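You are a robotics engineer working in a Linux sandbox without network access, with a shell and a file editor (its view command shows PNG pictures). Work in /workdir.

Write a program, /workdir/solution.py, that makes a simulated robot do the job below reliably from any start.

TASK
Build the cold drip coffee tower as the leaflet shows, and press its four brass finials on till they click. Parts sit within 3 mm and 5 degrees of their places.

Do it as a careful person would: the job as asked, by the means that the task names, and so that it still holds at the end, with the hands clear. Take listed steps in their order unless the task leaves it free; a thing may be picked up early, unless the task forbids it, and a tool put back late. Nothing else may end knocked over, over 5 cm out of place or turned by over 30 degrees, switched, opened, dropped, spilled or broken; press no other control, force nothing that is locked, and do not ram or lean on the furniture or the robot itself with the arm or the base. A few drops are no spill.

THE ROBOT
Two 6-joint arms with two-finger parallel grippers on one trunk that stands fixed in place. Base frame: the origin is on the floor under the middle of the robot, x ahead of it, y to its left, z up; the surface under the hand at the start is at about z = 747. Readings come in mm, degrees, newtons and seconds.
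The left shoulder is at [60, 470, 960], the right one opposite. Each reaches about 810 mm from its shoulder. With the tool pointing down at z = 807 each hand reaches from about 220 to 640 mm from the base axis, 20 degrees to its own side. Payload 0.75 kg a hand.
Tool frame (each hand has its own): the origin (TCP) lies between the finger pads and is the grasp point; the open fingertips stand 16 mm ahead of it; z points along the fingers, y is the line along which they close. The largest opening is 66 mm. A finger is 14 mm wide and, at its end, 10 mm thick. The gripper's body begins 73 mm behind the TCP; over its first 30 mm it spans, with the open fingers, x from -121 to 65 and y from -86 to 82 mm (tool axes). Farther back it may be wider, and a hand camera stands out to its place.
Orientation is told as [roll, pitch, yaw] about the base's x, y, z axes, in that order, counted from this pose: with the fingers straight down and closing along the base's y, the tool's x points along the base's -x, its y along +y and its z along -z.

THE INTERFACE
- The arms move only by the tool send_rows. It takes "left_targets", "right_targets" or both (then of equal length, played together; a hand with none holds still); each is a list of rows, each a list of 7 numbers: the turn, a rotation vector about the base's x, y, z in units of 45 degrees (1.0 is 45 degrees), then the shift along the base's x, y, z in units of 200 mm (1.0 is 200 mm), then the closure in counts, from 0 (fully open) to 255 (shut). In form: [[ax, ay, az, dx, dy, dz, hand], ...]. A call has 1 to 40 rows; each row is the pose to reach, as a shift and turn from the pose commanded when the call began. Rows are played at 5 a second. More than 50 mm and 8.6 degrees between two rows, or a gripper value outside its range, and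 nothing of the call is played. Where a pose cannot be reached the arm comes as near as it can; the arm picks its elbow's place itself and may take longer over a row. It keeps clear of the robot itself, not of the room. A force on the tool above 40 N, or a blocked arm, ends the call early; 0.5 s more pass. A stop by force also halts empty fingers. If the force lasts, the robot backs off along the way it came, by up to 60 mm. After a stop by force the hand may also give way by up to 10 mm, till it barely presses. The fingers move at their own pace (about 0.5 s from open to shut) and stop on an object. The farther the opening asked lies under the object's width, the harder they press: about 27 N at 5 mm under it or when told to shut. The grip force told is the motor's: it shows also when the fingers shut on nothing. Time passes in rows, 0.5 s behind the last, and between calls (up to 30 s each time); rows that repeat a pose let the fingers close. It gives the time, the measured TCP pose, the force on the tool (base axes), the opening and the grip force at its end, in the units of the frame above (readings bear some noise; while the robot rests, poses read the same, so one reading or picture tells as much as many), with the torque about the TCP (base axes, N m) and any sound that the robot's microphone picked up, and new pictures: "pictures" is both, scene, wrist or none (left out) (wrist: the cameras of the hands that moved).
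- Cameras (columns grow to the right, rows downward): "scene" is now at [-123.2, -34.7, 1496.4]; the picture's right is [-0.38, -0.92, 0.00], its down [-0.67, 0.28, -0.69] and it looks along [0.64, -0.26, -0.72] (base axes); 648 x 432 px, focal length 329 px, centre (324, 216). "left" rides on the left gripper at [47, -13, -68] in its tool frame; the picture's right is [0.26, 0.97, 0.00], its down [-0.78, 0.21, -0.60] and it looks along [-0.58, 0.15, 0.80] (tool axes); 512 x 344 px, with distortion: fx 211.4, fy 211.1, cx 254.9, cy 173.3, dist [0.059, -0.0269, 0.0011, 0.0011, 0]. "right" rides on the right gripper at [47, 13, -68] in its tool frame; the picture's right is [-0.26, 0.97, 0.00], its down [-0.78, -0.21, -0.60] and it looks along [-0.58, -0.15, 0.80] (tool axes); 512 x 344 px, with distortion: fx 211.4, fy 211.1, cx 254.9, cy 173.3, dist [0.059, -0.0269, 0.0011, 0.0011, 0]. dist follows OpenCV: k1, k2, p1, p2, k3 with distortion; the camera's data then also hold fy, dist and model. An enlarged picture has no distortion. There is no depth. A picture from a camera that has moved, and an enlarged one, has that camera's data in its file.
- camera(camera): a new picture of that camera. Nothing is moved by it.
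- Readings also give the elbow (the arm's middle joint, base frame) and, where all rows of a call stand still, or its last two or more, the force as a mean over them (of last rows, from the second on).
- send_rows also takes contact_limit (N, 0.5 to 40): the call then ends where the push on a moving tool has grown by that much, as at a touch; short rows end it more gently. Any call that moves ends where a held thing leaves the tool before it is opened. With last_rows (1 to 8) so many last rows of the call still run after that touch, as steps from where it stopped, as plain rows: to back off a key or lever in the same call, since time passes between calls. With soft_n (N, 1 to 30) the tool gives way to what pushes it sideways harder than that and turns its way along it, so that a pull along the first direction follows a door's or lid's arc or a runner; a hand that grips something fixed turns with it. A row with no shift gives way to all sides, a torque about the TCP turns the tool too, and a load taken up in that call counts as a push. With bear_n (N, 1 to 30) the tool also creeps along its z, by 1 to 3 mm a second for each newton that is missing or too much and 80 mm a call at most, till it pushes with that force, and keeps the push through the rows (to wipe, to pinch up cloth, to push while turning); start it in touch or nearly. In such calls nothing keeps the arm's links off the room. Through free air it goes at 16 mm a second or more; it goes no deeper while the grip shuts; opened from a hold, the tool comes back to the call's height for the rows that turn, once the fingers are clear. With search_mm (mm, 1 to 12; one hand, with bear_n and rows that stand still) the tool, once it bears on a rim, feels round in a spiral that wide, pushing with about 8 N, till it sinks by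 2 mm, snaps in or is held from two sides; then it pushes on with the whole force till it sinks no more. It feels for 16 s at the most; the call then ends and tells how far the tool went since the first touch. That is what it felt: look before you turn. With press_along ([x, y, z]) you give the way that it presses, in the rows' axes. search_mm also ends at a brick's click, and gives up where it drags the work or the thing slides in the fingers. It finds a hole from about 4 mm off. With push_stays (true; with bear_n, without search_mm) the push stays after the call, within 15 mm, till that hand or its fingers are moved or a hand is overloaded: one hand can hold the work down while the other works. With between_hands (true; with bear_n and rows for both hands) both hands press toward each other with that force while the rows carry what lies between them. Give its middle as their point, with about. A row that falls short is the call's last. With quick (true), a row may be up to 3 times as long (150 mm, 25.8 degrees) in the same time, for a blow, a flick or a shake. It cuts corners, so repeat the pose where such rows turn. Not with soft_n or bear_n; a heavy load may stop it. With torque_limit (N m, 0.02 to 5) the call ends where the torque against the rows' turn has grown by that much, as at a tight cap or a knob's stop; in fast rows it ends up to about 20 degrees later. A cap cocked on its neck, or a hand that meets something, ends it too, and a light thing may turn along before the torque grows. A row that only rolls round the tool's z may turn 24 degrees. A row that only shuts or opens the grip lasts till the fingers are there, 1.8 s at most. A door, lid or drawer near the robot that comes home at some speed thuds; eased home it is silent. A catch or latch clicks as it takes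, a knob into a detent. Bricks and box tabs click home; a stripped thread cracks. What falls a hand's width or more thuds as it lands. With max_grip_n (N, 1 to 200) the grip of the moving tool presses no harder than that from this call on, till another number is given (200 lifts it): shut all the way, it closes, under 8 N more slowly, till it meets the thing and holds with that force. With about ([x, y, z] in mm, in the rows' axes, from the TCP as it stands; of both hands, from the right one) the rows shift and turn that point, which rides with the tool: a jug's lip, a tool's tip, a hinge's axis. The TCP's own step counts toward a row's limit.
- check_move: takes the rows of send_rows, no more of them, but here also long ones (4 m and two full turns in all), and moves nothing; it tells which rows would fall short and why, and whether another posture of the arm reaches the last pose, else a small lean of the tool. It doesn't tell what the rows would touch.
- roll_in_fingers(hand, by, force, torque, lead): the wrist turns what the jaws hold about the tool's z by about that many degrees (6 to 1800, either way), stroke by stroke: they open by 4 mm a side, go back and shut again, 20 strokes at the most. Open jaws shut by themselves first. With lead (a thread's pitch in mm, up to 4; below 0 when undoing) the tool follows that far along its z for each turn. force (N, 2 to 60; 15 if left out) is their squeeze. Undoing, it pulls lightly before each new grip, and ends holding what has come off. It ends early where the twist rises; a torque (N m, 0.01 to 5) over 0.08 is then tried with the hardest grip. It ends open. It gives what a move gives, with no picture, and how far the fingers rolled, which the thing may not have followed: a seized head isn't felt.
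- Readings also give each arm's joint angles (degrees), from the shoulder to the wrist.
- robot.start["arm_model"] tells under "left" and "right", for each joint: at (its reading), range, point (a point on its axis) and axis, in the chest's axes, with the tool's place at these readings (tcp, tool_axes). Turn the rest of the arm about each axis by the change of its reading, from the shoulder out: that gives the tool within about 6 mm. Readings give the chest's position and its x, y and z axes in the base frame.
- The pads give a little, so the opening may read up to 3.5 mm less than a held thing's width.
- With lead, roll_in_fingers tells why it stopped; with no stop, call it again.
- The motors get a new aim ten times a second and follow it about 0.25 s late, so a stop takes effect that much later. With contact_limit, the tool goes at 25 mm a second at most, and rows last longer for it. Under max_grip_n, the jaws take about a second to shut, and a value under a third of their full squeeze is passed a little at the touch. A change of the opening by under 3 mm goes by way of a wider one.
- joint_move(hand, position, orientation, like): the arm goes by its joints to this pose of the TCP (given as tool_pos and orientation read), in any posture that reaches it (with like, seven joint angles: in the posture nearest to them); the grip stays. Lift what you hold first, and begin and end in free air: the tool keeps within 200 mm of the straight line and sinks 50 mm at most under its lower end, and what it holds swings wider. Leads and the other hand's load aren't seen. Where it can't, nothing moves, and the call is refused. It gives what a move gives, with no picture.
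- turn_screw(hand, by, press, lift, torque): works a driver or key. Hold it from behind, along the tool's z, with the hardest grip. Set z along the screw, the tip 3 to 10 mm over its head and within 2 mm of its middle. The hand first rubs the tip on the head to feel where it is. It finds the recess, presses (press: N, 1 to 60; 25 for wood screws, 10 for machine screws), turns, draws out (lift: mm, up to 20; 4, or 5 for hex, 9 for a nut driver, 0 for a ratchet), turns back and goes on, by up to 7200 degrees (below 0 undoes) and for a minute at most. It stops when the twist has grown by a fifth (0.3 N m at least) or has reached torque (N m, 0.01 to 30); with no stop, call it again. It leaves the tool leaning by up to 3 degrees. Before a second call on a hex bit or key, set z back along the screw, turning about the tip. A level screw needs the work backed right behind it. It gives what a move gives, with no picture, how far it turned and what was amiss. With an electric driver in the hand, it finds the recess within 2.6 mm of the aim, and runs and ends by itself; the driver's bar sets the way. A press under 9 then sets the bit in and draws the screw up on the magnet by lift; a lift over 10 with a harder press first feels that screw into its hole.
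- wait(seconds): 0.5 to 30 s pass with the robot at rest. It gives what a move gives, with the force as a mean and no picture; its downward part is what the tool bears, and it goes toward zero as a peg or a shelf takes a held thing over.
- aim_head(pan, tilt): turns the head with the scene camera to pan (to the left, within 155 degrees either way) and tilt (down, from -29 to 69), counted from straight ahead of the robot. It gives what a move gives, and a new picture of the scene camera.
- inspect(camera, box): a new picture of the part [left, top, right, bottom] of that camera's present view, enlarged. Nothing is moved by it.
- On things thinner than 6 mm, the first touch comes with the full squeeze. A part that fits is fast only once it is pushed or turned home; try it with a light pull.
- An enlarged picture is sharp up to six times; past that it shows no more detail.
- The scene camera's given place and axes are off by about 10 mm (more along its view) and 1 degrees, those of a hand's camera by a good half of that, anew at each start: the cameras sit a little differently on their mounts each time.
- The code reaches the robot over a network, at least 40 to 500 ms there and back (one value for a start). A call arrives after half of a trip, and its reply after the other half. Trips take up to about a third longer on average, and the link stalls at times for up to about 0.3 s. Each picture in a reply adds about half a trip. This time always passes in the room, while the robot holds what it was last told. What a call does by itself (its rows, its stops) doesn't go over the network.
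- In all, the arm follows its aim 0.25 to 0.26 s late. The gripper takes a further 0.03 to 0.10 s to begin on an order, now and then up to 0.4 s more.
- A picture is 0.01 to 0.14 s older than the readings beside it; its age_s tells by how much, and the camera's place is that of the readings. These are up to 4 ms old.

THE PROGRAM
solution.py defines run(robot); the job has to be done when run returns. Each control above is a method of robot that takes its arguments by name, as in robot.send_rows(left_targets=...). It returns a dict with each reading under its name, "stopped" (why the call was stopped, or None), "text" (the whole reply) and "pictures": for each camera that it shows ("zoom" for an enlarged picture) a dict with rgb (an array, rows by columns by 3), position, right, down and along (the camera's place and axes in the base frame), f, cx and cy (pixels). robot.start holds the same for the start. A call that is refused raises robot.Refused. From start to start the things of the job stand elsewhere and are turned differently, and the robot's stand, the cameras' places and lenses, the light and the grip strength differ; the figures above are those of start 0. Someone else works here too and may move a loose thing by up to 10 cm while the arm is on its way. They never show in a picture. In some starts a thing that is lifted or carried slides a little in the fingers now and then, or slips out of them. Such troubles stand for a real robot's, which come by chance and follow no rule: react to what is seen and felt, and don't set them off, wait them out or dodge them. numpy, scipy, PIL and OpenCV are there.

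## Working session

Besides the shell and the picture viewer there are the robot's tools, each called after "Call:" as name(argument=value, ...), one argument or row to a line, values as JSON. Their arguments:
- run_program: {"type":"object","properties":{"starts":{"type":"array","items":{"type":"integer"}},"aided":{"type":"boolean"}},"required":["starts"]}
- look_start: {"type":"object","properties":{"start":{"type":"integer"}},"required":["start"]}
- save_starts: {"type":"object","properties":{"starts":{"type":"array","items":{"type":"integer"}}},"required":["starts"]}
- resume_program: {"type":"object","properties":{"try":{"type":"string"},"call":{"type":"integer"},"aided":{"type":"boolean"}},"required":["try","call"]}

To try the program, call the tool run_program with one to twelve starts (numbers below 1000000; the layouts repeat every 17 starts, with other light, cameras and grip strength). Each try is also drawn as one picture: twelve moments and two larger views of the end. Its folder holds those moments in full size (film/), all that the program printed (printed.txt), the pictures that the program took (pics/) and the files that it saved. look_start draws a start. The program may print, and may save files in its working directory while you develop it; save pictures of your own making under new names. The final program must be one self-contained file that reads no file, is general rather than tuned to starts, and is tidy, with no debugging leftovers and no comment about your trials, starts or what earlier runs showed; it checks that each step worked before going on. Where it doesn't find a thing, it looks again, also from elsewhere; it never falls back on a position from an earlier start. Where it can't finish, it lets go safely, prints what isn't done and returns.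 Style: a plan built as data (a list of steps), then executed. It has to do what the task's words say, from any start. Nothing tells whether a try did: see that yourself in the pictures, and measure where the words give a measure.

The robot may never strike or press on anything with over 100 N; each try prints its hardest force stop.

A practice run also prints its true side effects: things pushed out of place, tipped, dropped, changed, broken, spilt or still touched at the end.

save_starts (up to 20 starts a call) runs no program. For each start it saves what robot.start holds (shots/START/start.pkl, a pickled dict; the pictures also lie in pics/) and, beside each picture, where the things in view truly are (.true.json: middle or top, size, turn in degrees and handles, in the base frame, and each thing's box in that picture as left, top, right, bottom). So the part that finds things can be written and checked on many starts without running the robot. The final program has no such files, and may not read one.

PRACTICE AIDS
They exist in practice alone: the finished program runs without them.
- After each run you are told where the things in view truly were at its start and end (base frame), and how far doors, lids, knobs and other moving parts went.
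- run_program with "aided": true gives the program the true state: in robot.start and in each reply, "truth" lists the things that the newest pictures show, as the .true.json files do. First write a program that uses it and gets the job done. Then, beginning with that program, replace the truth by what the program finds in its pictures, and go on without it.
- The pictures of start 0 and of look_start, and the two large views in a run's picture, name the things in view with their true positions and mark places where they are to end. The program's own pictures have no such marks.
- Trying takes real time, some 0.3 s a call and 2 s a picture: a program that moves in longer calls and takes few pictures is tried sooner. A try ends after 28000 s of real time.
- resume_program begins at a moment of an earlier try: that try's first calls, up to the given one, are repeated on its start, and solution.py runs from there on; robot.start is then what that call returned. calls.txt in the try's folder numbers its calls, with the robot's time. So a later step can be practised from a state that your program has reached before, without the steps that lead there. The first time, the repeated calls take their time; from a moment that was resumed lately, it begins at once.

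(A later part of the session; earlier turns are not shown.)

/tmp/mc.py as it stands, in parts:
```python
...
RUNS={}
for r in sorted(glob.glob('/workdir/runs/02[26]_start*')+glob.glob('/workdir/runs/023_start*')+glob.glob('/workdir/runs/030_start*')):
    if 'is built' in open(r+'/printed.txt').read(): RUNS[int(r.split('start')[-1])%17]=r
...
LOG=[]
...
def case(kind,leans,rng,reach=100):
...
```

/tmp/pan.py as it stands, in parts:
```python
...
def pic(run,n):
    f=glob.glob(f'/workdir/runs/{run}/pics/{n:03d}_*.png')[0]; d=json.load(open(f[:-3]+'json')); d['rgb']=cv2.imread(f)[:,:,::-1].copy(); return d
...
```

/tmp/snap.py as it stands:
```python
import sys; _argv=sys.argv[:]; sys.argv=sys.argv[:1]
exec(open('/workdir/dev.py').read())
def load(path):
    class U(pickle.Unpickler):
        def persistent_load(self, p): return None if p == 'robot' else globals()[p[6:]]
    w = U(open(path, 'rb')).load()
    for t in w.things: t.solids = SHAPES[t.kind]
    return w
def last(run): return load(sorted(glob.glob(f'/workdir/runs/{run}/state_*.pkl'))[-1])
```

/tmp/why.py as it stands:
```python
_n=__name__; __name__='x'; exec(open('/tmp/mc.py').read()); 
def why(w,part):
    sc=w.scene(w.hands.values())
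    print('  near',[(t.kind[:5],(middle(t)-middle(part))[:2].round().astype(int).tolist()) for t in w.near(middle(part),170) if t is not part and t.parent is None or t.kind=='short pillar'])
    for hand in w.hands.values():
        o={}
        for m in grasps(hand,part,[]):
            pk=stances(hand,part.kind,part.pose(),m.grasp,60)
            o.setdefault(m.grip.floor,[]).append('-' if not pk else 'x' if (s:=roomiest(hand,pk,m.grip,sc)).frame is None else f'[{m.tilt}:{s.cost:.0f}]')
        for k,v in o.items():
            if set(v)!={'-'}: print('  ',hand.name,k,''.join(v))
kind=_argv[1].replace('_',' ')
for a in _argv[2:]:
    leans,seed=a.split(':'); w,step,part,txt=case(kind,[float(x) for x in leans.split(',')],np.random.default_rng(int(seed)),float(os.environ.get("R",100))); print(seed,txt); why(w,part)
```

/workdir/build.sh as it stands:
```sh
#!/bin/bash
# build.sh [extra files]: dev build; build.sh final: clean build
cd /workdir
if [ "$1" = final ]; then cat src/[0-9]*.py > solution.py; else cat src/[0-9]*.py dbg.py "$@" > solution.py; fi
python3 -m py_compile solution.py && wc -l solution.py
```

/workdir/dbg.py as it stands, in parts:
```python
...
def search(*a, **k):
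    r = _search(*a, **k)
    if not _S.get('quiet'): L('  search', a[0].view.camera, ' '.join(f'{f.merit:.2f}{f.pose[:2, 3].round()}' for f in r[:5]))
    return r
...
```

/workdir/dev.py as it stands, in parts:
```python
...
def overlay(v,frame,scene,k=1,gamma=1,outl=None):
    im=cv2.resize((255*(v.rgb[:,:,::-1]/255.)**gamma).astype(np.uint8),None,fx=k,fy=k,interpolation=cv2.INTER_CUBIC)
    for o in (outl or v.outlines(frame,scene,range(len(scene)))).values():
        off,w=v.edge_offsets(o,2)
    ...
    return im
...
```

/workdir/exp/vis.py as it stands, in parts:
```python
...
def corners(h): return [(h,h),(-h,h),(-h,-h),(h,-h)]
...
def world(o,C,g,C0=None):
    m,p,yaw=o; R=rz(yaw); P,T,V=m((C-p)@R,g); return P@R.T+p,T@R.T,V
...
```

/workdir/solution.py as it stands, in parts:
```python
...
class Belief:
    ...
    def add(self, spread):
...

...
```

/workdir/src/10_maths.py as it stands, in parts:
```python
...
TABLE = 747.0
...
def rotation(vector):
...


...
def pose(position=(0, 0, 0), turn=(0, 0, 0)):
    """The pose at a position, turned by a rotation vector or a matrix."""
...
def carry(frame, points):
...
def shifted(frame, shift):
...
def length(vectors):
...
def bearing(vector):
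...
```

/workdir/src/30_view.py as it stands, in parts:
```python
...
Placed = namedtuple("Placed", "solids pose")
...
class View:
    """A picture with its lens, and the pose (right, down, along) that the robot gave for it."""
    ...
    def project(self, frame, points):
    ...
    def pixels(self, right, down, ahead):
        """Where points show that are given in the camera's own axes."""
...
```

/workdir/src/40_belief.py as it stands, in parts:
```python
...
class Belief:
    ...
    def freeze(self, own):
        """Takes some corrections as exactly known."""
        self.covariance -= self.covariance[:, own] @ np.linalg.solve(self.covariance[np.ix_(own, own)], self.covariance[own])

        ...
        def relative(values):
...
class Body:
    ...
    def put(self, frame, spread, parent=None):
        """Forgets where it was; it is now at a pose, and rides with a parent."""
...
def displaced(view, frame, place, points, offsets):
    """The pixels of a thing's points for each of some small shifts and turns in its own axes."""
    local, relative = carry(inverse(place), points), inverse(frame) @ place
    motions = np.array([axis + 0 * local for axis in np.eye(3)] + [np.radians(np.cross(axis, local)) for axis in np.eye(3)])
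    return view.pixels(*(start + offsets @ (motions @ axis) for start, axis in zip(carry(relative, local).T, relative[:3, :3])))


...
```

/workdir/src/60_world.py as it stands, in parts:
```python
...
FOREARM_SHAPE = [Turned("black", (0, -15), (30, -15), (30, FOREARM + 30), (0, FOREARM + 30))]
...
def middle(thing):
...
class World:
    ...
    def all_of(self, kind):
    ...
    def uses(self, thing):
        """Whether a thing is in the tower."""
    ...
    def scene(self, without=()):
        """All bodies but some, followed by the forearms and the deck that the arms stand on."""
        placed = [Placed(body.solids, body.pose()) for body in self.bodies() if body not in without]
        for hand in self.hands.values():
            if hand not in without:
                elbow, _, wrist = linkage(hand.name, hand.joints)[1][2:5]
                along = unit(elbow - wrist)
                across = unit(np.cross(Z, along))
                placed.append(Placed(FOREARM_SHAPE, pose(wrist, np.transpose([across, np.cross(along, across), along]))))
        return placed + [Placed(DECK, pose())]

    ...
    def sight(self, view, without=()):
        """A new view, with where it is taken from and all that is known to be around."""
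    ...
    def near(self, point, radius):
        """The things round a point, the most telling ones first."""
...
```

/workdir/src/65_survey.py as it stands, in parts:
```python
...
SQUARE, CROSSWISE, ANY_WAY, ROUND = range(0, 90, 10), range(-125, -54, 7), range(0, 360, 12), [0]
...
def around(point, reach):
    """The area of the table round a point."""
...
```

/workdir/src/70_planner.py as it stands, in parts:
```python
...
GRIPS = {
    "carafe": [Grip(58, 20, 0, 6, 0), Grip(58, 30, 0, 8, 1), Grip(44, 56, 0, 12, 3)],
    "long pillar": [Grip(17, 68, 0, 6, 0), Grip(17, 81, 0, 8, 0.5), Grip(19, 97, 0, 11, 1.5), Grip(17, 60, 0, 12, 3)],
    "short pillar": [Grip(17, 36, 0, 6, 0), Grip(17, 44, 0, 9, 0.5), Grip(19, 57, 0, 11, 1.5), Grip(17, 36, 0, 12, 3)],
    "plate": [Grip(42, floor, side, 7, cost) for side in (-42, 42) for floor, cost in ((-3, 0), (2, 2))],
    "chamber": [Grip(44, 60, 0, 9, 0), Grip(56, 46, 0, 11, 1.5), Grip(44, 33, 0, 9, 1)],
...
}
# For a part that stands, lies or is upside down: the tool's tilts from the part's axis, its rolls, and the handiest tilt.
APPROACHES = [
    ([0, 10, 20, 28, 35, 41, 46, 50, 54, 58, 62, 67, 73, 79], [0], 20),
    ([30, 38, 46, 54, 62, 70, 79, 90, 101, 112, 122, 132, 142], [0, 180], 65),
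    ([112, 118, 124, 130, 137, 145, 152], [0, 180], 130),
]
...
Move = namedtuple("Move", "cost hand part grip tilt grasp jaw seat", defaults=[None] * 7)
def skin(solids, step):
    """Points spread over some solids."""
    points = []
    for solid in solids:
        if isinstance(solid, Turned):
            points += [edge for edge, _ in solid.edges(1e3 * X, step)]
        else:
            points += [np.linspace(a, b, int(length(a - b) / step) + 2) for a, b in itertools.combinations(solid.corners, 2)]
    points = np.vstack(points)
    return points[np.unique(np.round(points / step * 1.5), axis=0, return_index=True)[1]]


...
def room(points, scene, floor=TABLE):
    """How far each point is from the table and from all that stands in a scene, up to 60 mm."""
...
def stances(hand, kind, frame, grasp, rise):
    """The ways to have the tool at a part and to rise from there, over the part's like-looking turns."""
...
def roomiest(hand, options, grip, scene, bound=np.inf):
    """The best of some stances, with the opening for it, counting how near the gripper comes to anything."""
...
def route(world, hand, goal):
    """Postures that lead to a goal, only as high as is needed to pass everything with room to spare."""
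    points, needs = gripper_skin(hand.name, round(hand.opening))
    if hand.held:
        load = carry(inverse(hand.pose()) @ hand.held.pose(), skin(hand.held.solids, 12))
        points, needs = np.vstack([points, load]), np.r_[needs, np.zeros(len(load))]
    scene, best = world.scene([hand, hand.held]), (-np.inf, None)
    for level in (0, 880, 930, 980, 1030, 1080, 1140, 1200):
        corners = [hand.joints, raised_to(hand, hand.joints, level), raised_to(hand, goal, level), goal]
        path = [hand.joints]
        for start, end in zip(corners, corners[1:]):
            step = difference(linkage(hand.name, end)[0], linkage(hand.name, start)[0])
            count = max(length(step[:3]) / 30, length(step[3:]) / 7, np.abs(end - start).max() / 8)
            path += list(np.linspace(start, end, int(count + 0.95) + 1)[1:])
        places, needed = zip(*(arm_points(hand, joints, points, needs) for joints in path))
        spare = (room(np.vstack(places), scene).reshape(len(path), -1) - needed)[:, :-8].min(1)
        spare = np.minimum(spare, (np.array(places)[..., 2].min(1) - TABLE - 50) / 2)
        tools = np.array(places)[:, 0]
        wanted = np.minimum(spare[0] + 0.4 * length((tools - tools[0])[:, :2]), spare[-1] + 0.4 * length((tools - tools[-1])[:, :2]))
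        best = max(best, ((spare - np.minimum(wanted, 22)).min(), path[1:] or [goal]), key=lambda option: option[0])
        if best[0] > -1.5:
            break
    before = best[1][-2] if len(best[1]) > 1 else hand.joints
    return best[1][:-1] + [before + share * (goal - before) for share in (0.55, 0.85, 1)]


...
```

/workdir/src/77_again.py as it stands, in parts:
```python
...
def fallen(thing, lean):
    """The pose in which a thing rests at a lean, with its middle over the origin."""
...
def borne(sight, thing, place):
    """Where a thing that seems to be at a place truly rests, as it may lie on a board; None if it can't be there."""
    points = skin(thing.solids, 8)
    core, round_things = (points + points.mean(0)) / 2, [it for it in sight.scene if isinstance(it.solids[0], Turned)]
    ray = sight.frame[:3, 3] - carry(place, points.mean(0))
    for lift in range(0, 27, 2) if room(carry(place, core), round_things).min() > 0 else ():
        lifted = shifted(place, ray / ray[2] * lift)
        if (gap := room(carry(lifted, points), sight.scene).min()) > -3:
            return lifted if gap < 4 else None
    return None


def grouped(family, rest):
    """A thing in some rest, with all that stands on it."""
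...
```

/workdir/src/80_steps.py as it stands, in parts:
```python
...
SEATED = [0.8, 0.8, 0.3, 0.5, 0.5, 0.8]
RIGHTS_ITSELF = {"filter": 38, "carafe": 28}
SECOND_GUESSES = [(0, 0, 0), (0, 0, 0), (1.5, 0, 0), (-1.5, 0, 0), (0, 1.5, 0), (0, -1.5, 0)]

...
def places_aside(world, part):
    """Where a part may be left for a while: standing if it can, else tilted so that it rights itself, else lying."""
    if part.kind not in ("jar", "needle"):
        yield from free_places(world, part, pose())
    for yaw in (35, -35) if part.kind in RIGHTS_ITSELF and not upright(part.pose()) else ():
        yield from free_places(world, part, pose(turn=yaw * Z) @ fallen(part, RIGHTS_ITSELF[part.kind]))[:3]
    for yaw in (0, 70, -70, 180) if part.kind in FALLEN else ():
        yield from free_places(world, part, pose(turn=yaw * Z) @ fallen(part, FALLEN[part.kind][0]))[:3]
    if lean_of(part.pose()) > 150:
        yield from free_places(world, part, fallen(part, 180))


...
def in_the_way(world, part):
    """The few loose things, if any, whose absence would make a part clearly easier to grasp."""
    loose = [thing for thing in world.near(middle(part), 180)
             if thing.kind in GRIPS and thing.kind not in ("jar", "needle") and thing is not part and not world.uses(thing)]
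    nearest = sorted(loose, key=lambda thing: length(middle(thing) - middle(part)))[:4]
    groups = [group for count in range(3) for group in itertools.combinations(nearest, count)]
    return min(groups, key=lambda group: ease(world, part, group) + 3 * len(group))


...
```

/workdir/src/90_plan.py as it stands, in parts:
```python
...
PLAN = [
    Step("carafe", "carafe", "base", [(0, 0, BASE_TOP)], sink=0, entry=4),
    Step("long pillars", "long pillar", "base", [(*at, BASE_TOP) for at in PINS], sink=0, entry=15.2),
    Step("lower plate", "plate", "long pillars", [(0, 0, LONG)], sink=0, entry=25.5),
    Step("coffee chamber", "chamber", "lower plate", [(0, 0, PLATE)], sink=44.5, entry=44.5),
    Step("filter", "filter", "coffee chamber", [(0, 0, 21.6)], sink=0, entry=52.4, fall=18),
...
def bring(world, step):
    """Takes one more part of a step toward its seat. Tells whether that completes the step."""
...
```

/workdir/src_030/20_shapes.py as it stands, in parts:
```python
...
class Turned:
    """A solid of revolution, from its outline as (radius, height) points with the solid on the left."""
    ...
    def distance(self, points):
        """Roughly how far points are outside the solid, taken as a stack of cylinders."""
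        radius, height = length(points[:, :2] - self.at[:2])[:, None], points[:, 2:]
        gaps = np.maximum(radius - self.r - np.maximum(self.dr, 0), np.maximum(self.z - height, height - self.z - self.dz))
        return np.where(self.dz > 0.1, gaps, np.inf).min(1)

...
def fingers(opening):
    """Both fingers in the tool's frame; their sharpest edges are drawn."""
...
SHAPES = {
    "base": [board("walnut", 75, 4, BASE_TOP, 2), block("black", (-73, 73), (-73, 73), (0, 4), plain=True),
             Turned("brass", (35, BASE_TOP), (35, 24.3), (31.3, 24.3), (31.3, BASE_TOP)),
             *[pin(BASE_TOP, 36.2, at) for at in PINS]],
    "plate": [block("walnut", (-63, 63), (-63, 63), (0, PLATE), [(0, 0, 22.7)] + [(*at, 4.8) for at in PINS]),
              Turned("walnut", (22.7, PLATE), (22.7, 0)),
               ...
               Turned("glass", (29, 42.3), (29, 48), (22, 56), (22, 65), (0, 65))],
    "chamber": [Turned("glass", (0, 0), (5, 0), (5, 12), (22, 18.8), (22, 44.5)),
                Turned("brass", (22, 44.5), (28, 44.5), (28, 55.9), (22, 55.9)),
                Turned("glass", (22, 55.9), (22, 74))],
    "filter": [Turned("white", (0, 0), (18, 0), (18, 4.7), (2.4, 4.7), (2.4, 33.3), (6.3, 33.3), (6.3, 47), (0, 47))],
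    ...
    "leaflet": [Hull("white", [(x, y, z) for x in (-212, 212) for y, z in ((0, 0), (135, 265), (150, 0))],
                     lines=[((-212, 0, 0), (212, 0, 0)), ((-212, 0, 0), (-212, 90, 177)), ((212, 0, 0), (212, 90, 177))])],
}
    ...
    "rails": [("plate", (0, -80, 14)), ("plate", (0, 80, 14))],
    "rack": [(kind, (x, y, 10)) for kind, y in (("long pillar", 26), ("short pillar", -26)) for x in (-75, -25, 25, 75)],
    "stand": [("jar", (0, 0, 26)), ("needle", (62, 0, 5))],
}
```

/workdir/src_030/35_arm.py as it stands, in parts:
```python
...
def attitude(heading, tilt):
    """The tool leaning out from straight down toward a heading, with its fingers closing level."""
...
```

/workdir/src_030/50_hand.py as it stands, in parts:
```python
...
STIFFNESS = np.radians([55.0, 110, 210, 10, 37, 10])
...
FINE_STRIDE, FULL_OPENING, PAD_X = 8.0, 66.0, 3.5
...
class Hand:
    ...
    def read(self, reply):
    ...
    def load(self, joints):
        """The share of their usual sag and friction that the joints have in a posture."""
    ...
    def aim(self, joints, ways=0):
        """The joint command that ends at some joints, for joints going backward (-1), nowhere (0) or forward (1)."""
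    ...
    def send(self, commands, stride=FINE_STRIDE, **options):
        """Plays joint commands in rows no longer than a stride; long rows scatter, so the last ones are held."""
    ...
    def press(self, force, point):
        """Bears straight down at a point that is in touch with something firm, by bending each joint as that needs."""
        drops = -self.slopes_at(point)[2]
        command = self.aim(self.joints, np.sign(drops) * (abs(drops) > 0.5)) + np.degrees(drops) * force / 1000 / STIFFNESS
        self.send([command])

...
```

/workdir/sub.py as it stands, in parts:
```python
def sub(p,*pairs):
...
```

View /workdir/pics/ov.jpg

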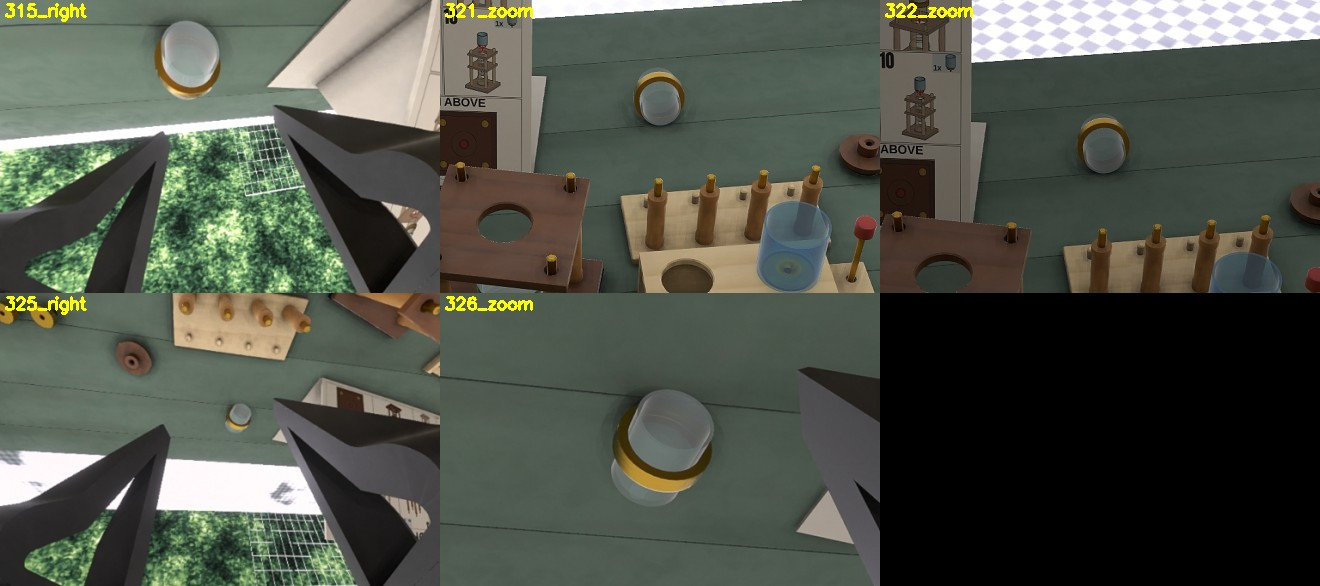

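```bash
cd /workdir; for s in 170 176 178 179; do echo "=== $s"; grep -nE -B4 "!! Setback in pick" runs/034_start$s/log.txt | cut -c1-200 | head -14; grep -E "pinned|>> find_again" runs/034_start$s/log.txt; done; echo === 174; grep -E -B12 -A3 -m1 "lies badly" runs/034_start174/log.txt | cut -c1-200; grep -E "^>> (pick|place) filter|== .* filter" runs/034_start174/log.txt; cat /tmp/pan.py
```

```text
=== 170
727-#619 t1206 join l x0 p[385.4 171.8 905.9] F[ 0.3 -3.3  4.7] g33.4 0.0  
728-#620 t1208 send l x9 p[373.4 221.7 813.5] F[ 2.6 -4.   4.1] g33.4 0.0  
729-  [621] left f211: finia 0.00/0.0/0.0 finia 0.68/0.5/0.0 finia 0.65/0.6/0.4
730-  [622] left f211: finia 0.00/0.0/0.0
731:!! Setback in pick the finial is not where it was
>> find_again finial (cpu 350)
  == pinned True [322. 292. 747.]L0
=== 176
336-#291 t627 send l x3 p[460.1 111.8 928.2] F[ 7.4 -6.9 -0.7] g60.5 0.0  
337-#292 t633 send l x23 p[ 301.2 -195.9  866.3] F[ 2.7 -3.5  4.1] g60.5 0.1  
338-  [293] left f211: chamb 0.04/0.0/0.0
339-  [294] left f211: chamb 0.05/0.0/0.0
340:!! Setback in pick the chamber is not where it was
>> find_again chamber (cpu 169)
  == pinned True [ 323. -312.  763.]L77
=== 178
716-#603 t1092 send l x3 p[237.1 280.9 990.3] F[-2.4  0.   0.3] g58.0 0.0  
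717-#604 t1096 send l x19 p[617.2 283.6 816. ] F[-16.6   4.6   1.2] g58.0 0.2  
718-  [605] left f211: plate 0.03/0.0/0.0
719-  [606] left f211: plate 0.04/0.0/0.0
720:!! Setback in pick the plate is not where it was
--
898-#746 t1366 send l x4 p[410.9 382.1 766.8] F[ 2.6 -2.2  2.4] g33.6 0.1  
899-#747 t1368 send l x4 p[410.5 382.8 766.8] F[-2.2  1.2  0.9] g33.6 0.0  
900-#748 t1370 send l x8 p[410.3 382.1 767. ] F[-0.7  0.9  2. ] g17.0 23.3  
901-#749 t1372 send l x12 p[413.5 381.1 811.8] F[-1.   0.3  4.4] g0.0 17.8 stopped in row 9 (left hand): the held thing left the tool; the commanded pose is now the measured one ['stopped in row 9 (le
902:!! Setback in pick the left arm was stopped: stopped in row 9 (left hand): the held thing left the tool; the commanded pose is now the measured one
>> find_again plate (cpu 169)
  == pinned True [612. 243. 760.]L1
>> find_again plate (cpu 285)
  == pinned True [464. 246. 758.]L0
>> find_again finial (cpu 348)
  == pinned True [407. 381. 747.]L0
=== 179
513-#429 t813 send r x4 p[ 575.9 -257.2  810.4] F[-3.5 -0.1  0.4] g33.5 0.0  
514-#430 t815 send r x8 p[ 576.  -257.3  810.5] F[-2.2 -0.6 -0.2] g17.7 30.3  
515-#431 t818 send r x12 p[ 577.6 -257.2  871.3] F[ 0.2 -0.6 -6.2] g27.4 0.0  
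516-#432 t820 send r x5 p[ 578.  -257.1  872.9] F[ 5.2  1.  -4. ] g0.0 21.9  
517:!! Setback in pick test drop
--
683-#558 t1066 send l x3 p[ 253.8  243.2 1007.3] F[ 0.1 -0.2  1. ] g57.8 0.0  
684-#559 t1070 send l x15 p[450.2 247.3 816.2] F[-7.5  4.4  1.8] g57.8 0.1  
685-  [560] left f211: plate 0.02/0.0/0.0 finia 0.70/0.6/0.0 finia 0.80/0.3/0.0 finia 0.87/0.4/0.0
686-  [561] left f211: plate 0.06/0.0/0.0
687:!! Setback in pick the plate is not where it was
--
778-#626 t1191 send l x4 p[430.3 309.8 767.6] F[-3.4  0.3  0.3] g33.4 0.1  
779-#627 t1193 send l x8 p[432.  310.  768.8] F[-0.7  1.6  1.1] g16.5 27.4  
>> find_again plate (cpu 175)
  == pinned True [446. 204. 762.]L1
>> find_again short pillar (cpu 262)
  == pinned True [ 575. -258.  757.]L0
>> find_again plate (cpu 332)
  == pinned True [614. 200. 761.]L0
>> find_again finial (cpu 363)
  == pinned True [435. 307. 747.]L0
>> find_again finial (cpu 392)
  == pinned True [586. 314. 747.]L0
>> find_again finial (cpu 424)
  == pinned True [505. 299. 747.]L0
>> find_again needle (cpu 504)
  == pinned True [ 456. -287.  752.]L3
=== 174
  [313] right f211: rack 0.62/0.5/0.1 base 0.52/0.4/0.1 caraf 0.71/0.3/0.0 filte 0.68/0.0/0.1 long 0.39/0.3/0.0 short 0.81/0.6/0.1 short 0.69/0.3/0.1 short 0.64/0.7/0.0
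#314 t592 send r x9 p[ 528.4 -104.9  816.2] F[1.8 1.9 3.3] g28.2 0.1  
  [315] right f211: filte 0.67/0.2/0.1
#316 t594 send r x4 p[ 527.5 -105.3  809.9] F[-1.   0.2  3.1] g28.2 0.1  
  [317] right f211: filte 0.65/0.1/0.0
#318 t595 send r x4 p[ 527.8 -105.3  806.9] F[-0.4 -0.9  2.7] g28.2 0.1  
#319 t597 send r x4 p[ 528.2 -105.2  806. ] F[-0.2 -0.9  4.2] g28.2 0.1  
#320 t598 send r x5 p[ 528.4 -105.3  806. ] F[-1.2 -1.  -0.1] g28.2 0.1  
#321 t601 send r x8 p[ 528.4 -105.4  805.9] F[-0.5 -0.3 -1.2] g11.3 21.4  
#322 t604 send r x13 p[ 528.4 -105.6  866.2] F[-1.8 -0.4 -6.1] g11.3 20.7  
  [323] right f211: filte 0.69/1.0/1.3
>> place filter seat [483.4  69.  860.9] (cpu 177)
!! Setback in place the filter lies badly in the fingers
#324 t607 wait  
#325 t608 join l x0 p[259.  279.9 991.6] F[ 4.5 -1.6 -1.4] g65.9 0.0  
#326 t609 join r x0 p[ 529.7 -105.6  868.8] F[4.7 3.1 0.1] g11.3 21.3  
>> pick filter right tilt 35 h 39.5 jaw 28.6 cost 3.0 at [ 530.1 -101.7  748.2] (cpu 175)
>> place filter seat [483.4  69.  860.9] (cpu 177)
>> place filter seat [483.4  69.  860.9] (cpu 177)
>> place filter seat [ 530.1 -101.7  748.2] (cpu 177)
  == held filter q0.89 part-seat [-0.2 -1.3 19.7] lean 1.1 corr [ 0.3 -0.1  0.   0.  -0.1 -0. ]
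  == held filter q0.90 part-seat [ 0.  -0.3  8.7] lean 0.0 corr [ 0.3 -0.1 -0.1  0.1 -0.2 -0. ]
  == held filter q0.89 part-seat [1.3 0.4 0. ] lean 0.2 corr [ 0.3 -0.3 -0.3 -0.2 -0.1 -0. ]
  == FREE filter q0.87 part-seat [ 1.3  0.9 -0. ] lean 0.4 corr [ 1.1  1.1 -0.   0.3 -0.  -0. ]
>> pick filter right tilt 35 h 39.5 jaw 28.6 cost 4.8 at [ 531.4 -100.7  748.2] (cpu 186)
>> place filter seat [483.5  68.9 860.9] (cpu 188)
  == held filter q0.67 part-seat [-0.1  0.6 73.1] lean 0.6 corr [-0.9  0.7  0.5  0.2 -0.5  0. ]
  == held filter q0.64 part-seat [-0.2  0.5 59.4] lean 0.5 corr [-0.8  0.9  0.3 -0.1 -0.3  0. ]
  == held filter q0.64 part-seat [-1.  -0.3 16.9] lean 0.2 corr [-0.6  1.3 -1.1  0.  -0.4  0. ]
  == FREE filter q0.82 part-seat [-2.  -0.3  0. ] lean 1.7 corr [-1.9 -0.8  0.   0.6  1.5 -0.2]
exec(open('/tmp/snap.py').read())
def pic(run,n):
    f=glob.glob(f'/workdir/runs/{run}/pics/{n:03d}_*.png')[0]; d=json.load(open(f[:-3]+'json')); d['rgb']=cv2.imread(f)[:,:,::-1].copy(); return d
def pano(run,n=None):
    if n is None: n=int(sorted(glob.glob(f'/workdir/runs/{run}/pics/*_zoom.png'))[0].split('/')[-1][:3])-1
    ov=pic(run,n); step=round(ov['f']*.24); x,y=324,216
    boxes = [[int(x + 3 * step * (i - 1)), int(y + 2 * step * (j - 1)), int(x + 3 * step * i), int(y + 2 * step * j)] for j in (0, 1) for i in (0, 1)]
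    return View('scene',stitched(ov,[pic(run,n+k) for k in (1,2,3,4)],boxes))
```

```bash
cd /workdir; cat > /tmp/ch.py <<'EOF'
exec(open('/tmp/pan.py').read())
run='034_start181'; w=load(f'/workdir/runs/{run}/state_0290.pkl'); ch=w.all_of('chamber')[0]
vs=[View('right',pic(run,326)),View('scene',pic(run,322))]
brass=Turned("brass", (22, 44.5), (28, 44.5), (28, 55.9), (22, 55.9))
models={'old':SHAPES['chamber'],
 'tube':[Turned("glass",(0,0),(5,0),(5,12),(22,18.8),(22,74)),brass],
 'nospout':[Turned("glass",(0,17),(22,18.8),(22,74)),brass]}
ims=[]
for name,m in models.items():
  ch.solids=m
  for v in vs:
    s=w.sight(v,[ch]); out=[]
    for lean in (78,90):
      rest=fallen(ch,lean)
      for f in search(s,grouped([ch],rest),around(A([765,-178,747]),30),ANY_WAY,TABLE,6)[:2]:
        out.append((f.merit,lean,f.pose@rest))
    print(name,v.camera,[f"{a:.2f} L{l} y{bearing(p[:,2]):.0f} {p[:2,3].round()}" for a,l,p in out])
    p=[p for a,l,p in out if l==78 and p[0,2]<0][0]
    im=overlay(v,s.frame,[Placed(m,p)]); c=v.project(s.frame,A([765,-178,775])).astype(int); h=130 if v.camera=='right' else 80
    ims.append(cv2.resize(im[max(0,c[1]-h):c[1]+h,c[0]-h:c[0]+h],(420,420)))
cv2.imwrite('/workdir/pics/ov.jpg',np.vstack([np.hstack(ims[::2]),np.hstack(ims[1::2])]))
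EOF
python3 /tmp/ch.py
```

```text
old right ['0.46 L78 y175 [ 806. -187.]', '0.37 L78 y-6 [ 719. -176.]', '0.49 L90 y-10 [ 714. -174.]', '0.32 L90 y176 [ 812. -185.]']
old scene ['0.46 L78 y175 [ 804. -185.]', '0.45 L78 y-11 [ 720. -175.]', '0.49 L90 y-4 [ 716. -178.]', '0.38 L90 y172 [ 811. -190.]']
tube right ['0.71 L78 y175 [ 806. -187.]', '0.33 L78 y-6 [ 719. -176.]', '0.43 L90 y-10 [ 714. -174.]', '0.41 L90 y177 [ 813. -184.]']
tube scene ['0.71 L78 y175 [ 804. -185.]', '0.40 L78 y-4 [ 720. -179.]', '0.57 L90 y176 [ 811. -184.]', '0.45 L90 y-4 [ 715. -178.]']
nospout right ['0.69 L78 y174 [ 806. -187.]', '0.35 L78 y-9 [ 718. -174.]', '0.48 L90 y-11 [ 714. -174.]', '0.41 L90 y176 [ 813. -184.]']
nospout scene ['0.72 L78 y175 [ 804. -184.]', '0.43 L78 y-3 [ 720. -179.]', '0.58 L90 y172 [ 811. -190.]', '0.45 L90 y-7 [ 711. -176.]']
```

View /workdir/pics/ov.jpg

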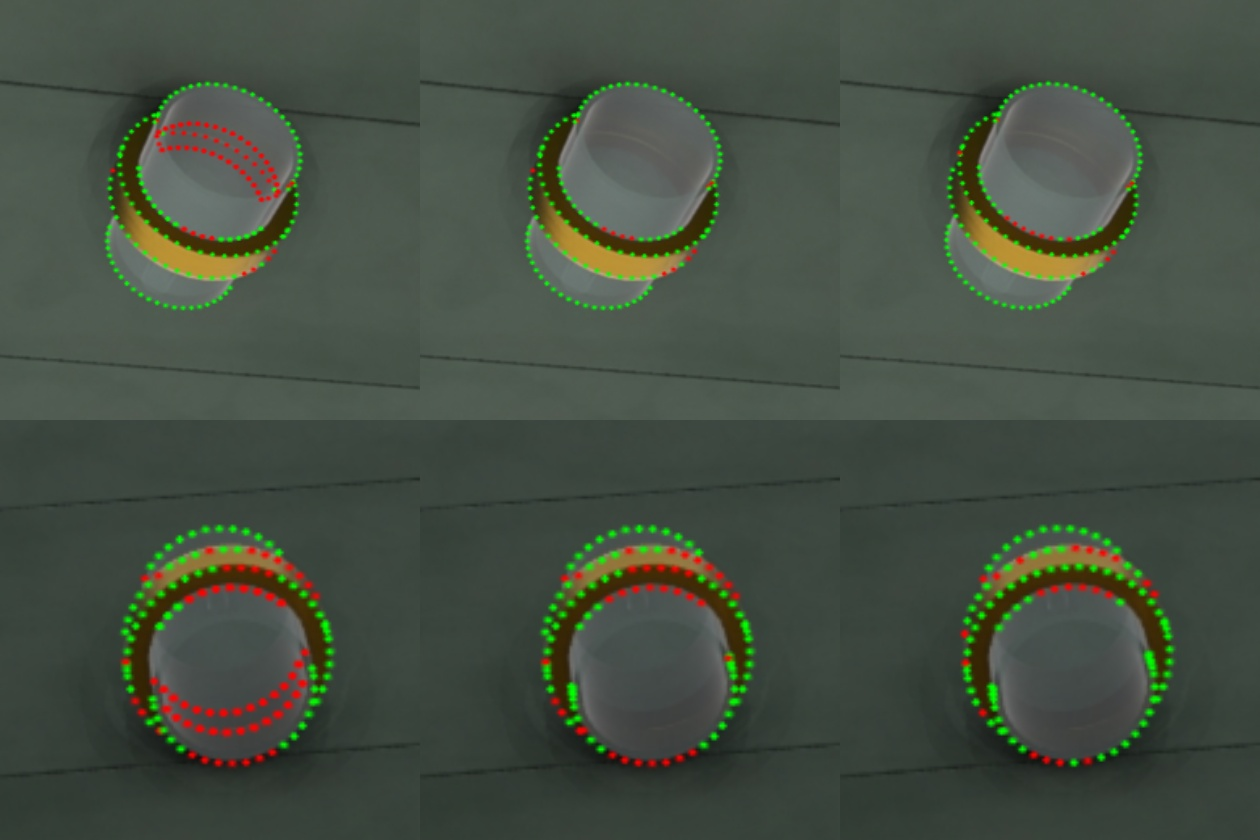

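```bash
cd /workdir; cat > /tmp/e3.py <<'EOF'
exec(open('/workdir/sub.py').read())
sub('src/20_shapes.py', '''(22, 18.8), (22, 44.5)),
                Turned("brass", (22, 44.5), (28, 44.5), (28, 55.9), (22, 55.9)),
                Turned("glass", (22, 55.9), (22, 74))],''', '''(22, 18.8), (22, 74)),
                Turned("brass", (22, 44.5), (28, 44.5), (28, 55.9), (22, 55.9))],''')
sub('src/70_planner.py', "([30, 38, 46, 54, 62, 70, 79, 90,", "([8, 15, 22, 30, 38, 46, 54, 62, 70, 79, 90,")
sub('src/77_again.py', "            return lifted if gap < 4 else None", "            return lifted if gap < 4 and room(carry(lifted, core), sight.scene).min() > -1 else None")
EOF
python3 /tmp/e3.py; cat > /tmp/t181.py <<'EOF'
__name__='x'; exec(open('/tmp/why.py').read().split("kind=_argv")[0])
w=load('/workdir/runs/034_start181/state_0290.pkl'); w.failures=[]; ch=w.all_of('chamber')[0]; ch.put(pose((805,-186,765.1),rotation(175*Z)@rotation(78*Y)),SEATED)
why(w,ch)
step=PLAN[3]
for k in range(5):
    bring(w,step); print(LOG)
    if w.uses(ch): break
w=load(sorted(glob.glob('/workdir/runs/034_start175/state*'))[-3]); w.failures=[]; f=w.all_of('filter')[0]; print(f.pose()); why(w,f)
EOF
time python3 /tmp/t181.py
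```

```text
  near []
   right 60 ---xxxx[30:5]x[38:4]xx--------------------
   right 46 -----xxxxx----------------------
['cha:r38/h60/5>0@[340-218]']
['cha:r38/h60/5>0@[340-218]', 'cha:r28/h60/3>0@[4791]']
[[   0.25    0.22   -0.94  532.22]
 [   0.05   -0.98   -0.21 -269.2 ]
 [  -0.97    0.     -0.26  764.45]
 [   0.      0.      0.      1.  ]]
  near [('stand', [-57, 95]), ('short', [86, 121]), ('short', [91, 71])]
   right 39.5 --------xxxxxxxxxxxxxxxxxxxxxx--
real	0m11.860s
user	0m10.775s
sys	0m0.190s
```

```bash
cd /workdir; sed -i "s#glob.glob('/workdir/runs/030_start\*'))#glob.glob('/workdir/runs/03[04]_start*'))#" /tmp/mc.py; (for k in lid finial; do timeout 250 python3 /tmp/mc.py $k 0 40 100 | grep -v " ok L"; done > /tmp/o1 &  for k in chamber filter; do timeout 250 python3 /tmp/mc.py $k 0 40 100 | grep -v " ok L"; done > /tmp/o2; wait); cat /tmp/o1 /tmp/o2 | cut -c1-200
```

```text
ok 40
ok 40
ok 40
ok 40
```

```bash
cd /workdir; (timeout 560 python3 /tmp/mc.py chamber 78 40 200 125 > /tmp/o1 &  timeout 560 python3 /tmp/mc.py chamber 78,78,180 40 300 125 > /tmp/o2; wait); cat /tmp/o1 /tmp/o2 | grep -c " ok L";  cat /tmp/o1 /tmp/o2 | grep -v " ok L" | cut -c1-200; cat /tmp/o1 /tmp/o2 | grep " ok L" | awk 'NF>11' | cut -c1-220
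```

```text
38
209 FAIL L13 lean78.0 at[710 -33] yaw273 r784 0s
215 FAIL L11 lean78.0 at[ 822 -145] yaw307 r828 0s
216 FAIL L2 lean78.0 at[580 -55] yaw214 r665 28s
221 FAIL L8 lean78.0 at[629  54] yaw241 r705 24s
227 FAIL L8 lean78.0 at[586 -59] yaw134 r667 41s
232 FAIL L13 lean78.0 at[604 -65] yaw125 r678 15s
233 FAIL L1 lean78.0 at[ 786 -176] yaw5 r784 1s
207 ok L1 lean78.0 at[ 756 -331] yaw303 r710 38s cha:r90/h60/7>78@[302-172] cha:r79/h60/11>0@[47868]
208 ok L12 lean78.0 at[617 -25] yaw31 r713 100s fil:r67/h39.5/6>0@[320-146] sho:r41/h44/3>0@[340-246] cha:r122/h46/8>78@[302-326] cha:r70/h60/11>0@[42414]
225 ok L11 lean78.0 at[ 694 -248] yaw333 r671 44s cha:r101/h46/5>78@[302-222] cha:r70/h60/9>0@[479-2]
300 ok L0 lean180.0 at[ 522 -212] yaw91 r529 247s cha:r152/h33/4>180@[340-417] cha:r137/h33/9>78@[327-473] cha:r70/h60/4>0@[413-117]
302 ok L16 lean180.0 at[ 527 -491] yaw200 r467 73s cha:r112/h33/11>78@[487-319] cha:r46/h60/3>0@[536-3]
303 ok L8 lean78.0 at[ 657 -105] yaw157 r700 32s sho:r20/h57/3>0@[380-175] cha:r70/h60/11>0@[44464]
305 ok L7 lean180.0 at[ 433 -489] yaw198 r373 96s cha:r112/h33/8>78@[347-384] cha:r54/h60/4>0@[428-8]
```

```bash
cd /workdir; cat > /tmp/skew.py <<'EOF'
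__name__='x'; exec(open('/tmp/why.py').read().split("kind=_argv")[0])
def any_grasps(hand, part, skews):
    tilts, rolls, handiest = APPROACHES[1]
    for grip, tilt, roll, skew in itertools.product(GRIPS[part.kind], tilts+[152,162], rolls, skews):
        grasp = pose((0, grip.aside, 0), attitude(0, tilt) @ rotation(roll * Z)) @ pose((-PAD_X, 0, -grip.ahead))
        grasp = shifted(grasp, Z * (grip.floor - carry(grasp, fingers(0)[0].corners[:4])[:, 2].min()))
        pad=carry(grasp,(PAD_X,0,grip.ahead))
        grasp = pose(pad)@pose(turn=skew*X)@pose(-pad)@grasp
        yield Move(0, hand, part, grip._replace(width=grip.width+abs(skew)/3), tilt, grasp)
kind=_argv[1].replace('_',' ')
for a in _argv[2:]:
    leans,seed=a.split(':'); w,step,part,txt=case(kind,[float(x) for x in leans.split(',')],np.random.default_rng(int(seed)),float(os.environ.get("R",100))); 
    sc=w.scene(w.hands.values()); o=[]
    for sk in (0,15,-15,30,-30):
        best=(np.inf,)
        for hand in w.hands.values():
            for m in any_grasps(hand,part,[sk]):
                pk=stances(hand,part.kind,part.pose(),m.grasp,40)
                if pk and (s:=roomiest(hand,pk,m.grip,sc,best[0])).frame is not None: best=(round(s.cost),hand.name[0],m.tilt,m.grip.floor)
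        o.append(f'{sk}:{best}')
    print(seed,txt,'base',w.all_of('base')[0].pose()[:2,3].round(),'rack',w.all_of('rack')[0].pose()[:2,3].round(),*o,flush=True)
EOF
(R=125 python3 /tmp/skew.py chamber 78:209 78:216 78:221 78:227 78:232 78:233 > /tmp/o1 & (R=60 python3 /tmp/skew.py filter 105.5:3 105.5:7;  R=120 python3 /tmp/skew.py long_pillar 89.5:0 89.5:1 89.5:4 89.5:5 89.5:7) > /tmp/o2; wait); cat /tmp/o1 /tmp/o2
```

```text
209 L13 lean78.0 at[710 -33] yaw273 r784 base [464. -12.] rack [ 629. -310.] 0:(inf,) 15:(inf,) -15:(inf,) 30:(inf,) -30:(inf,)
216 L2 lean78.0 at[580 -55] yaw214 r665 base [442. -55.] rack [ 687. -249.] 0:(inf,) 15:(inf,) -15:(inf,) 30:(inf,) -30:(inf,)
221 L8 lean78.0 at[629  54] yaw241 r705 base [443.  65.] rack [ 621. -256.] 0:(9, 'l', 90, 46) 15:(8, 'l', 90, 46) -15:(3, 'l', 101, 46) 30:(7, 'l', 90, 46) -30:(3, 'l', 101, 46)
227 L8 lean78.0 at[586 -59] yaw134 r667 base [443.  65.] rack [ 621. -256.] 0:(inf,) 15:(inf,) -15:(inf,) 30:(inf,) -30:(inf,)
232 L13 lean78.0 at[604 -65] yaw125 r678 base [464. -12.] rack [ 629. -310.] 0:(inf,) 15:(inf,) -15:(inf,) 30:(inf,) -30:(inf,)
233 L1 lean78.0 at[ 786 -176] yaw5 r784 base [478.  68.] rack [ 622. -172.] 0:(inf,) 15:(inf,) -15:(inf,) 30:(inf,) -30:(inf,)
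3 L16 lean105.5 at[ 466 -336] yaw210 r428 base [536.  -3.] rack [ 637. -216.] 0:(6, 'r', 132, 39.5) 15:(inf,) -15:(inf,) 30:(inf,) -30:(inf,)
7 L2 lean105.5 at[ 404 -256] yaw81 r405 base [442. -55.] rack [ 687. -249.] 0:(3, 'r', 101, 39.5) 15:(inf,) -15:(7, 'r', 101, 39.5) 30:(inf,) -30:(6, 'r', 112, 39.5)
0 L11 lean89.5 at[ 705 -128] yaw63 r730 base [479.  -2.] rack [ 583. -223.] 0:(inf,) 15:(inf,) -15:(inf,) 30:(inf,) -30:(inf,)
1 L14 lean89.5 at[ 671 -108] yaw186 r710 base [426. -34.] rack [ 584. -283.] 0:(inf,) 15:(inf,) -15:(inf,) 30:(inf,) -30:(3, 'r', 62, 97)
4 L15 lean89.5 at[ 648 -135] yaw196 r677 base [477. -48.] rack [ 580. -310.] 0:(1, 'r', 70, 97) 15:(2, 'r', 54, 60) -15:(1, 'r', 70, 97) 30:(4, 'r', 70, 97) -30:(2, 'r', 70, 97)
5 L13 lean89.5 at[ 741 -221] yaw147 r725 base [465. -12.] rack [ 631. -309.] 0:(inf,) 15:(inf,) -15:(inf,) 30:(inf,) -30:(inf,)
7 L2 lean89.5 at[ 818 -246] yaw81 r790 base [443. -54.] rack [ 688. -248.] 0:(inf,) 15:(inf,) -15:(inf,) 30:(inf,) -30:(inf,)
```

```bash
cd /workdir; ./build.sh final; awk 'length>120 {print FILENAME": "FNR": "length}' src/*.py; python3 -m pyflakes solution.py 2>&1 | head; python3 - <<'EOF'
import re,ast
s=open('/workdir/solution.py').read(); t=ast.parse(s)
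names=set()
for n in ast.walk(t):
    if isinstance(n,(ast.FunctionDef,ast.ClassDef)): names.add(n.name)
for n in t.body:
    if isinstance(n,ast.Assign):
        for x in ast.walk(n):
            if isinstance(x,ast.Name) and isinstance(x.ctx,ast.Store): names.add(x.id)
print([n for n in names if len(re.findall(r'\b'+n+r'\b',s))<2])
EOF
```

```text
2013 solution.py
src/20_shapes.py: 56: 123
src/20_shapes.py: 186: 123
src/20_shapes.py: 192: 121
src/40_belief.py: 27: 125
src/40_belief.py: 94: 124
src/40_belief.py: 95: 128
src/50_hand.py: 161: 123
src/60_world.py: 66: 121
src/70_planner.py: 18: 122
src/70_planner.py: 36: 125
src/70_planner.py: 188: 133
src/80_steps.py: 274: 124
python3.13: No module named pyflakes
['run']
```

```bash
cd /workdir; cat > /tmp/e4.py <<'EOF'
exec(open('/workdir/sub.py').read())
sub('src/20_shapes.py',
"""        gaps = np.maximum(radius - self.r - np.maximum(self.dr, 0), np.maximum(self.z - height, height - self.z - self.dz))
        return np.where(self.dz > 0.1, gaps, np.inf).min(1)""",
"""        aside, beyond = radius - self.r - np.maximum(self.dr, 0), np.maximum(self.z - height, height - self.z - self.dz)
        return np.where(self.dz > 0.1, np.maximum(aside, beyond), np.inf).min(1)""",
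"""                     lines=[((-212, 0, 0), (212, 0, 0)), ((-212, 0, 0), (-212, 90, 177)), ((212, 0, 0), (212, 90, 177))])],""",
"""                     lines=[((-212, 0, 0), (212, 0, 0)), *[((x, 0, 0), (x, 90, 177)) for x in (-212, 212)]])],""",
"""    "rack": [(kind, (x, y, 10)) for kind, y in (("long pillar", 26), ("short pillar", -26)) for x in (-75, -25, 25, 75)],""",
"""    "rack": [(kind, (x, y, 10)) for kind, y in (("long pillar", 26), ("short pillar", -26)) for x in range(-75, 76, 50)],""".replace('(x, y, 10)) for kind, y in (("long pillar", 26), ("short pillar", -26)) for x in range(-75, 76, 50)', '(x, y, 10)) for kind, y in (("long pillar", 26), ("short pillar", -26))\n             for x in (-75, -25, 25, 75)'))
sub('src/40_belief.py',
"""        self.covariance -= self.covariance[:, own] @ np.linalg.solve(self.covariance[np.ix_(own, own)], self.covariance[own])""",
"""        rows = self.covariance[own]
        self.covariance -= rows.T @ np.linalg.solve(rows[:, own], rows)""",
"""    motions = np.array([axis + 0 * local for axis in np.eye(3)] + [np.radians(np.cross(axis, local)) for axis in np.eye(3)])
    return view.pixels(*(start + offsets @ (motions @ axis) for start, axis in zip(carry(relative, local).T, relative[:3, :3])))""",
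"""    shifts, turns = [axis + 0 * local for axis in (X, Y, Z)], [np.radians(np.cross(axis, local)) for axis in (X, Y, Z)]
    motions, starts = np.array(shifts + turns), carry(relative, local).T
    return view.pixels(*(start + offsets @ (motions @ axis) for start, axis in zip(starts, relative[:3, :3])))""")
sub('src/50_hand.py',
"""        command = self.aim(self.joints, np.sign(drops) * (abs(drops) > 0.5)) + np.degrees(drops) * force / 1000 / STIFFNESS
        self.send([command])""",
"""        bends = np.degrees(drops) * force / 1000 / STIFFNESS
        self.send([self.aim(self.joints, np.sign(drops) * (abs(drops) > 0.5)) + bends])""")
sub('src/60_world.py',
"""                placed.append(Placed(FOREARM_SHAPE, pose(wrist, np.transpose([across, np.cross(along, across), along]))))""",
"""                axes = np.transpose([across, np.cross(along, across), along])
                placed.append(Placed(FOREARM_SHAPE, pose(wrist, axes)))""")
sub('src/70_planner.py',
"# For a part that stands, lies or is upside down: the tool's tilts from the part's axis, its rolls, and the handiest tilt.",
"# For a part that stands, lies or is upside down: the tool's tilts from its axis, the rolls, and the handiest tilt.",
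"""            points += [np.linspace(a, b, int(length(a - b) / step) + 2) for a, b in itertools.combinations(solid.corners, 2)]""",
"""            pairs = itertools.combinations(solid.corners, 2)
            points += [np.linspace(start, end, int(length(end - start) / step) + 2) for start, end in pairs]""",
"""        tools = np.array(places)[:, 0]
        wanted = np.minimum(spare[0] + 0.4 * length((tools - tools[0])[:, :2]), spare[-1] + 0.4 * length((tools - tools[-1])[:, :2]))
""",
"""        track = np.array(places)[:, 0, :2]
        wanted = np.minimum(*(spare[end] + 0.4 * length(track - track[end]) for end in (0, -1)))
""")
sub('src/80_steps.py',
"""    loose = [thing for thing in world.near(middle(part), 180)
             if thing.kind in GRIPS and thing.kind not in ("jar", "needle") and thing is not part and not world.uses(thing)]""",
"""    loose = [thing for thing in world.near(middle(part), 180)
             if thing.kind in SELF_STANDING and thing is not part and not world.uses(thing)]""",
"""    if part.kind not in ("jar", "needle"):
        yield""", """    if part.kind in SELF_STANDING:
        yield""",
'RIGHTS_ITSELF = {"filter": 38, "carafe": 28}\n',
'''SELF_STANDING = [kind for kind in GRIPS if kind not in ("jar", "needle")]
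RIGHTS_ITSELF = {"filter": 38, "carafe": 28}  # from leans like these
''')
EOF
python3 /tmp/e4.py; awk 'length>120 {print FILENAME": "FNR": "length}' src/*.py; ./build.sh; timeout 100 python3 /tmp/mc.py lid 0 2 100; cp -r src src_035
```

```text
2151 solution.py
100 ok L16 lean0.0 at[301 -95] yaw15 r446 2s lid:l41/h15.5/5>0@[537-5]
101 ok L7 lean0.0 at[531  79] yaw213 r612 3s lid:l41/h15.5/5>0@[426-9]
ok 2
```

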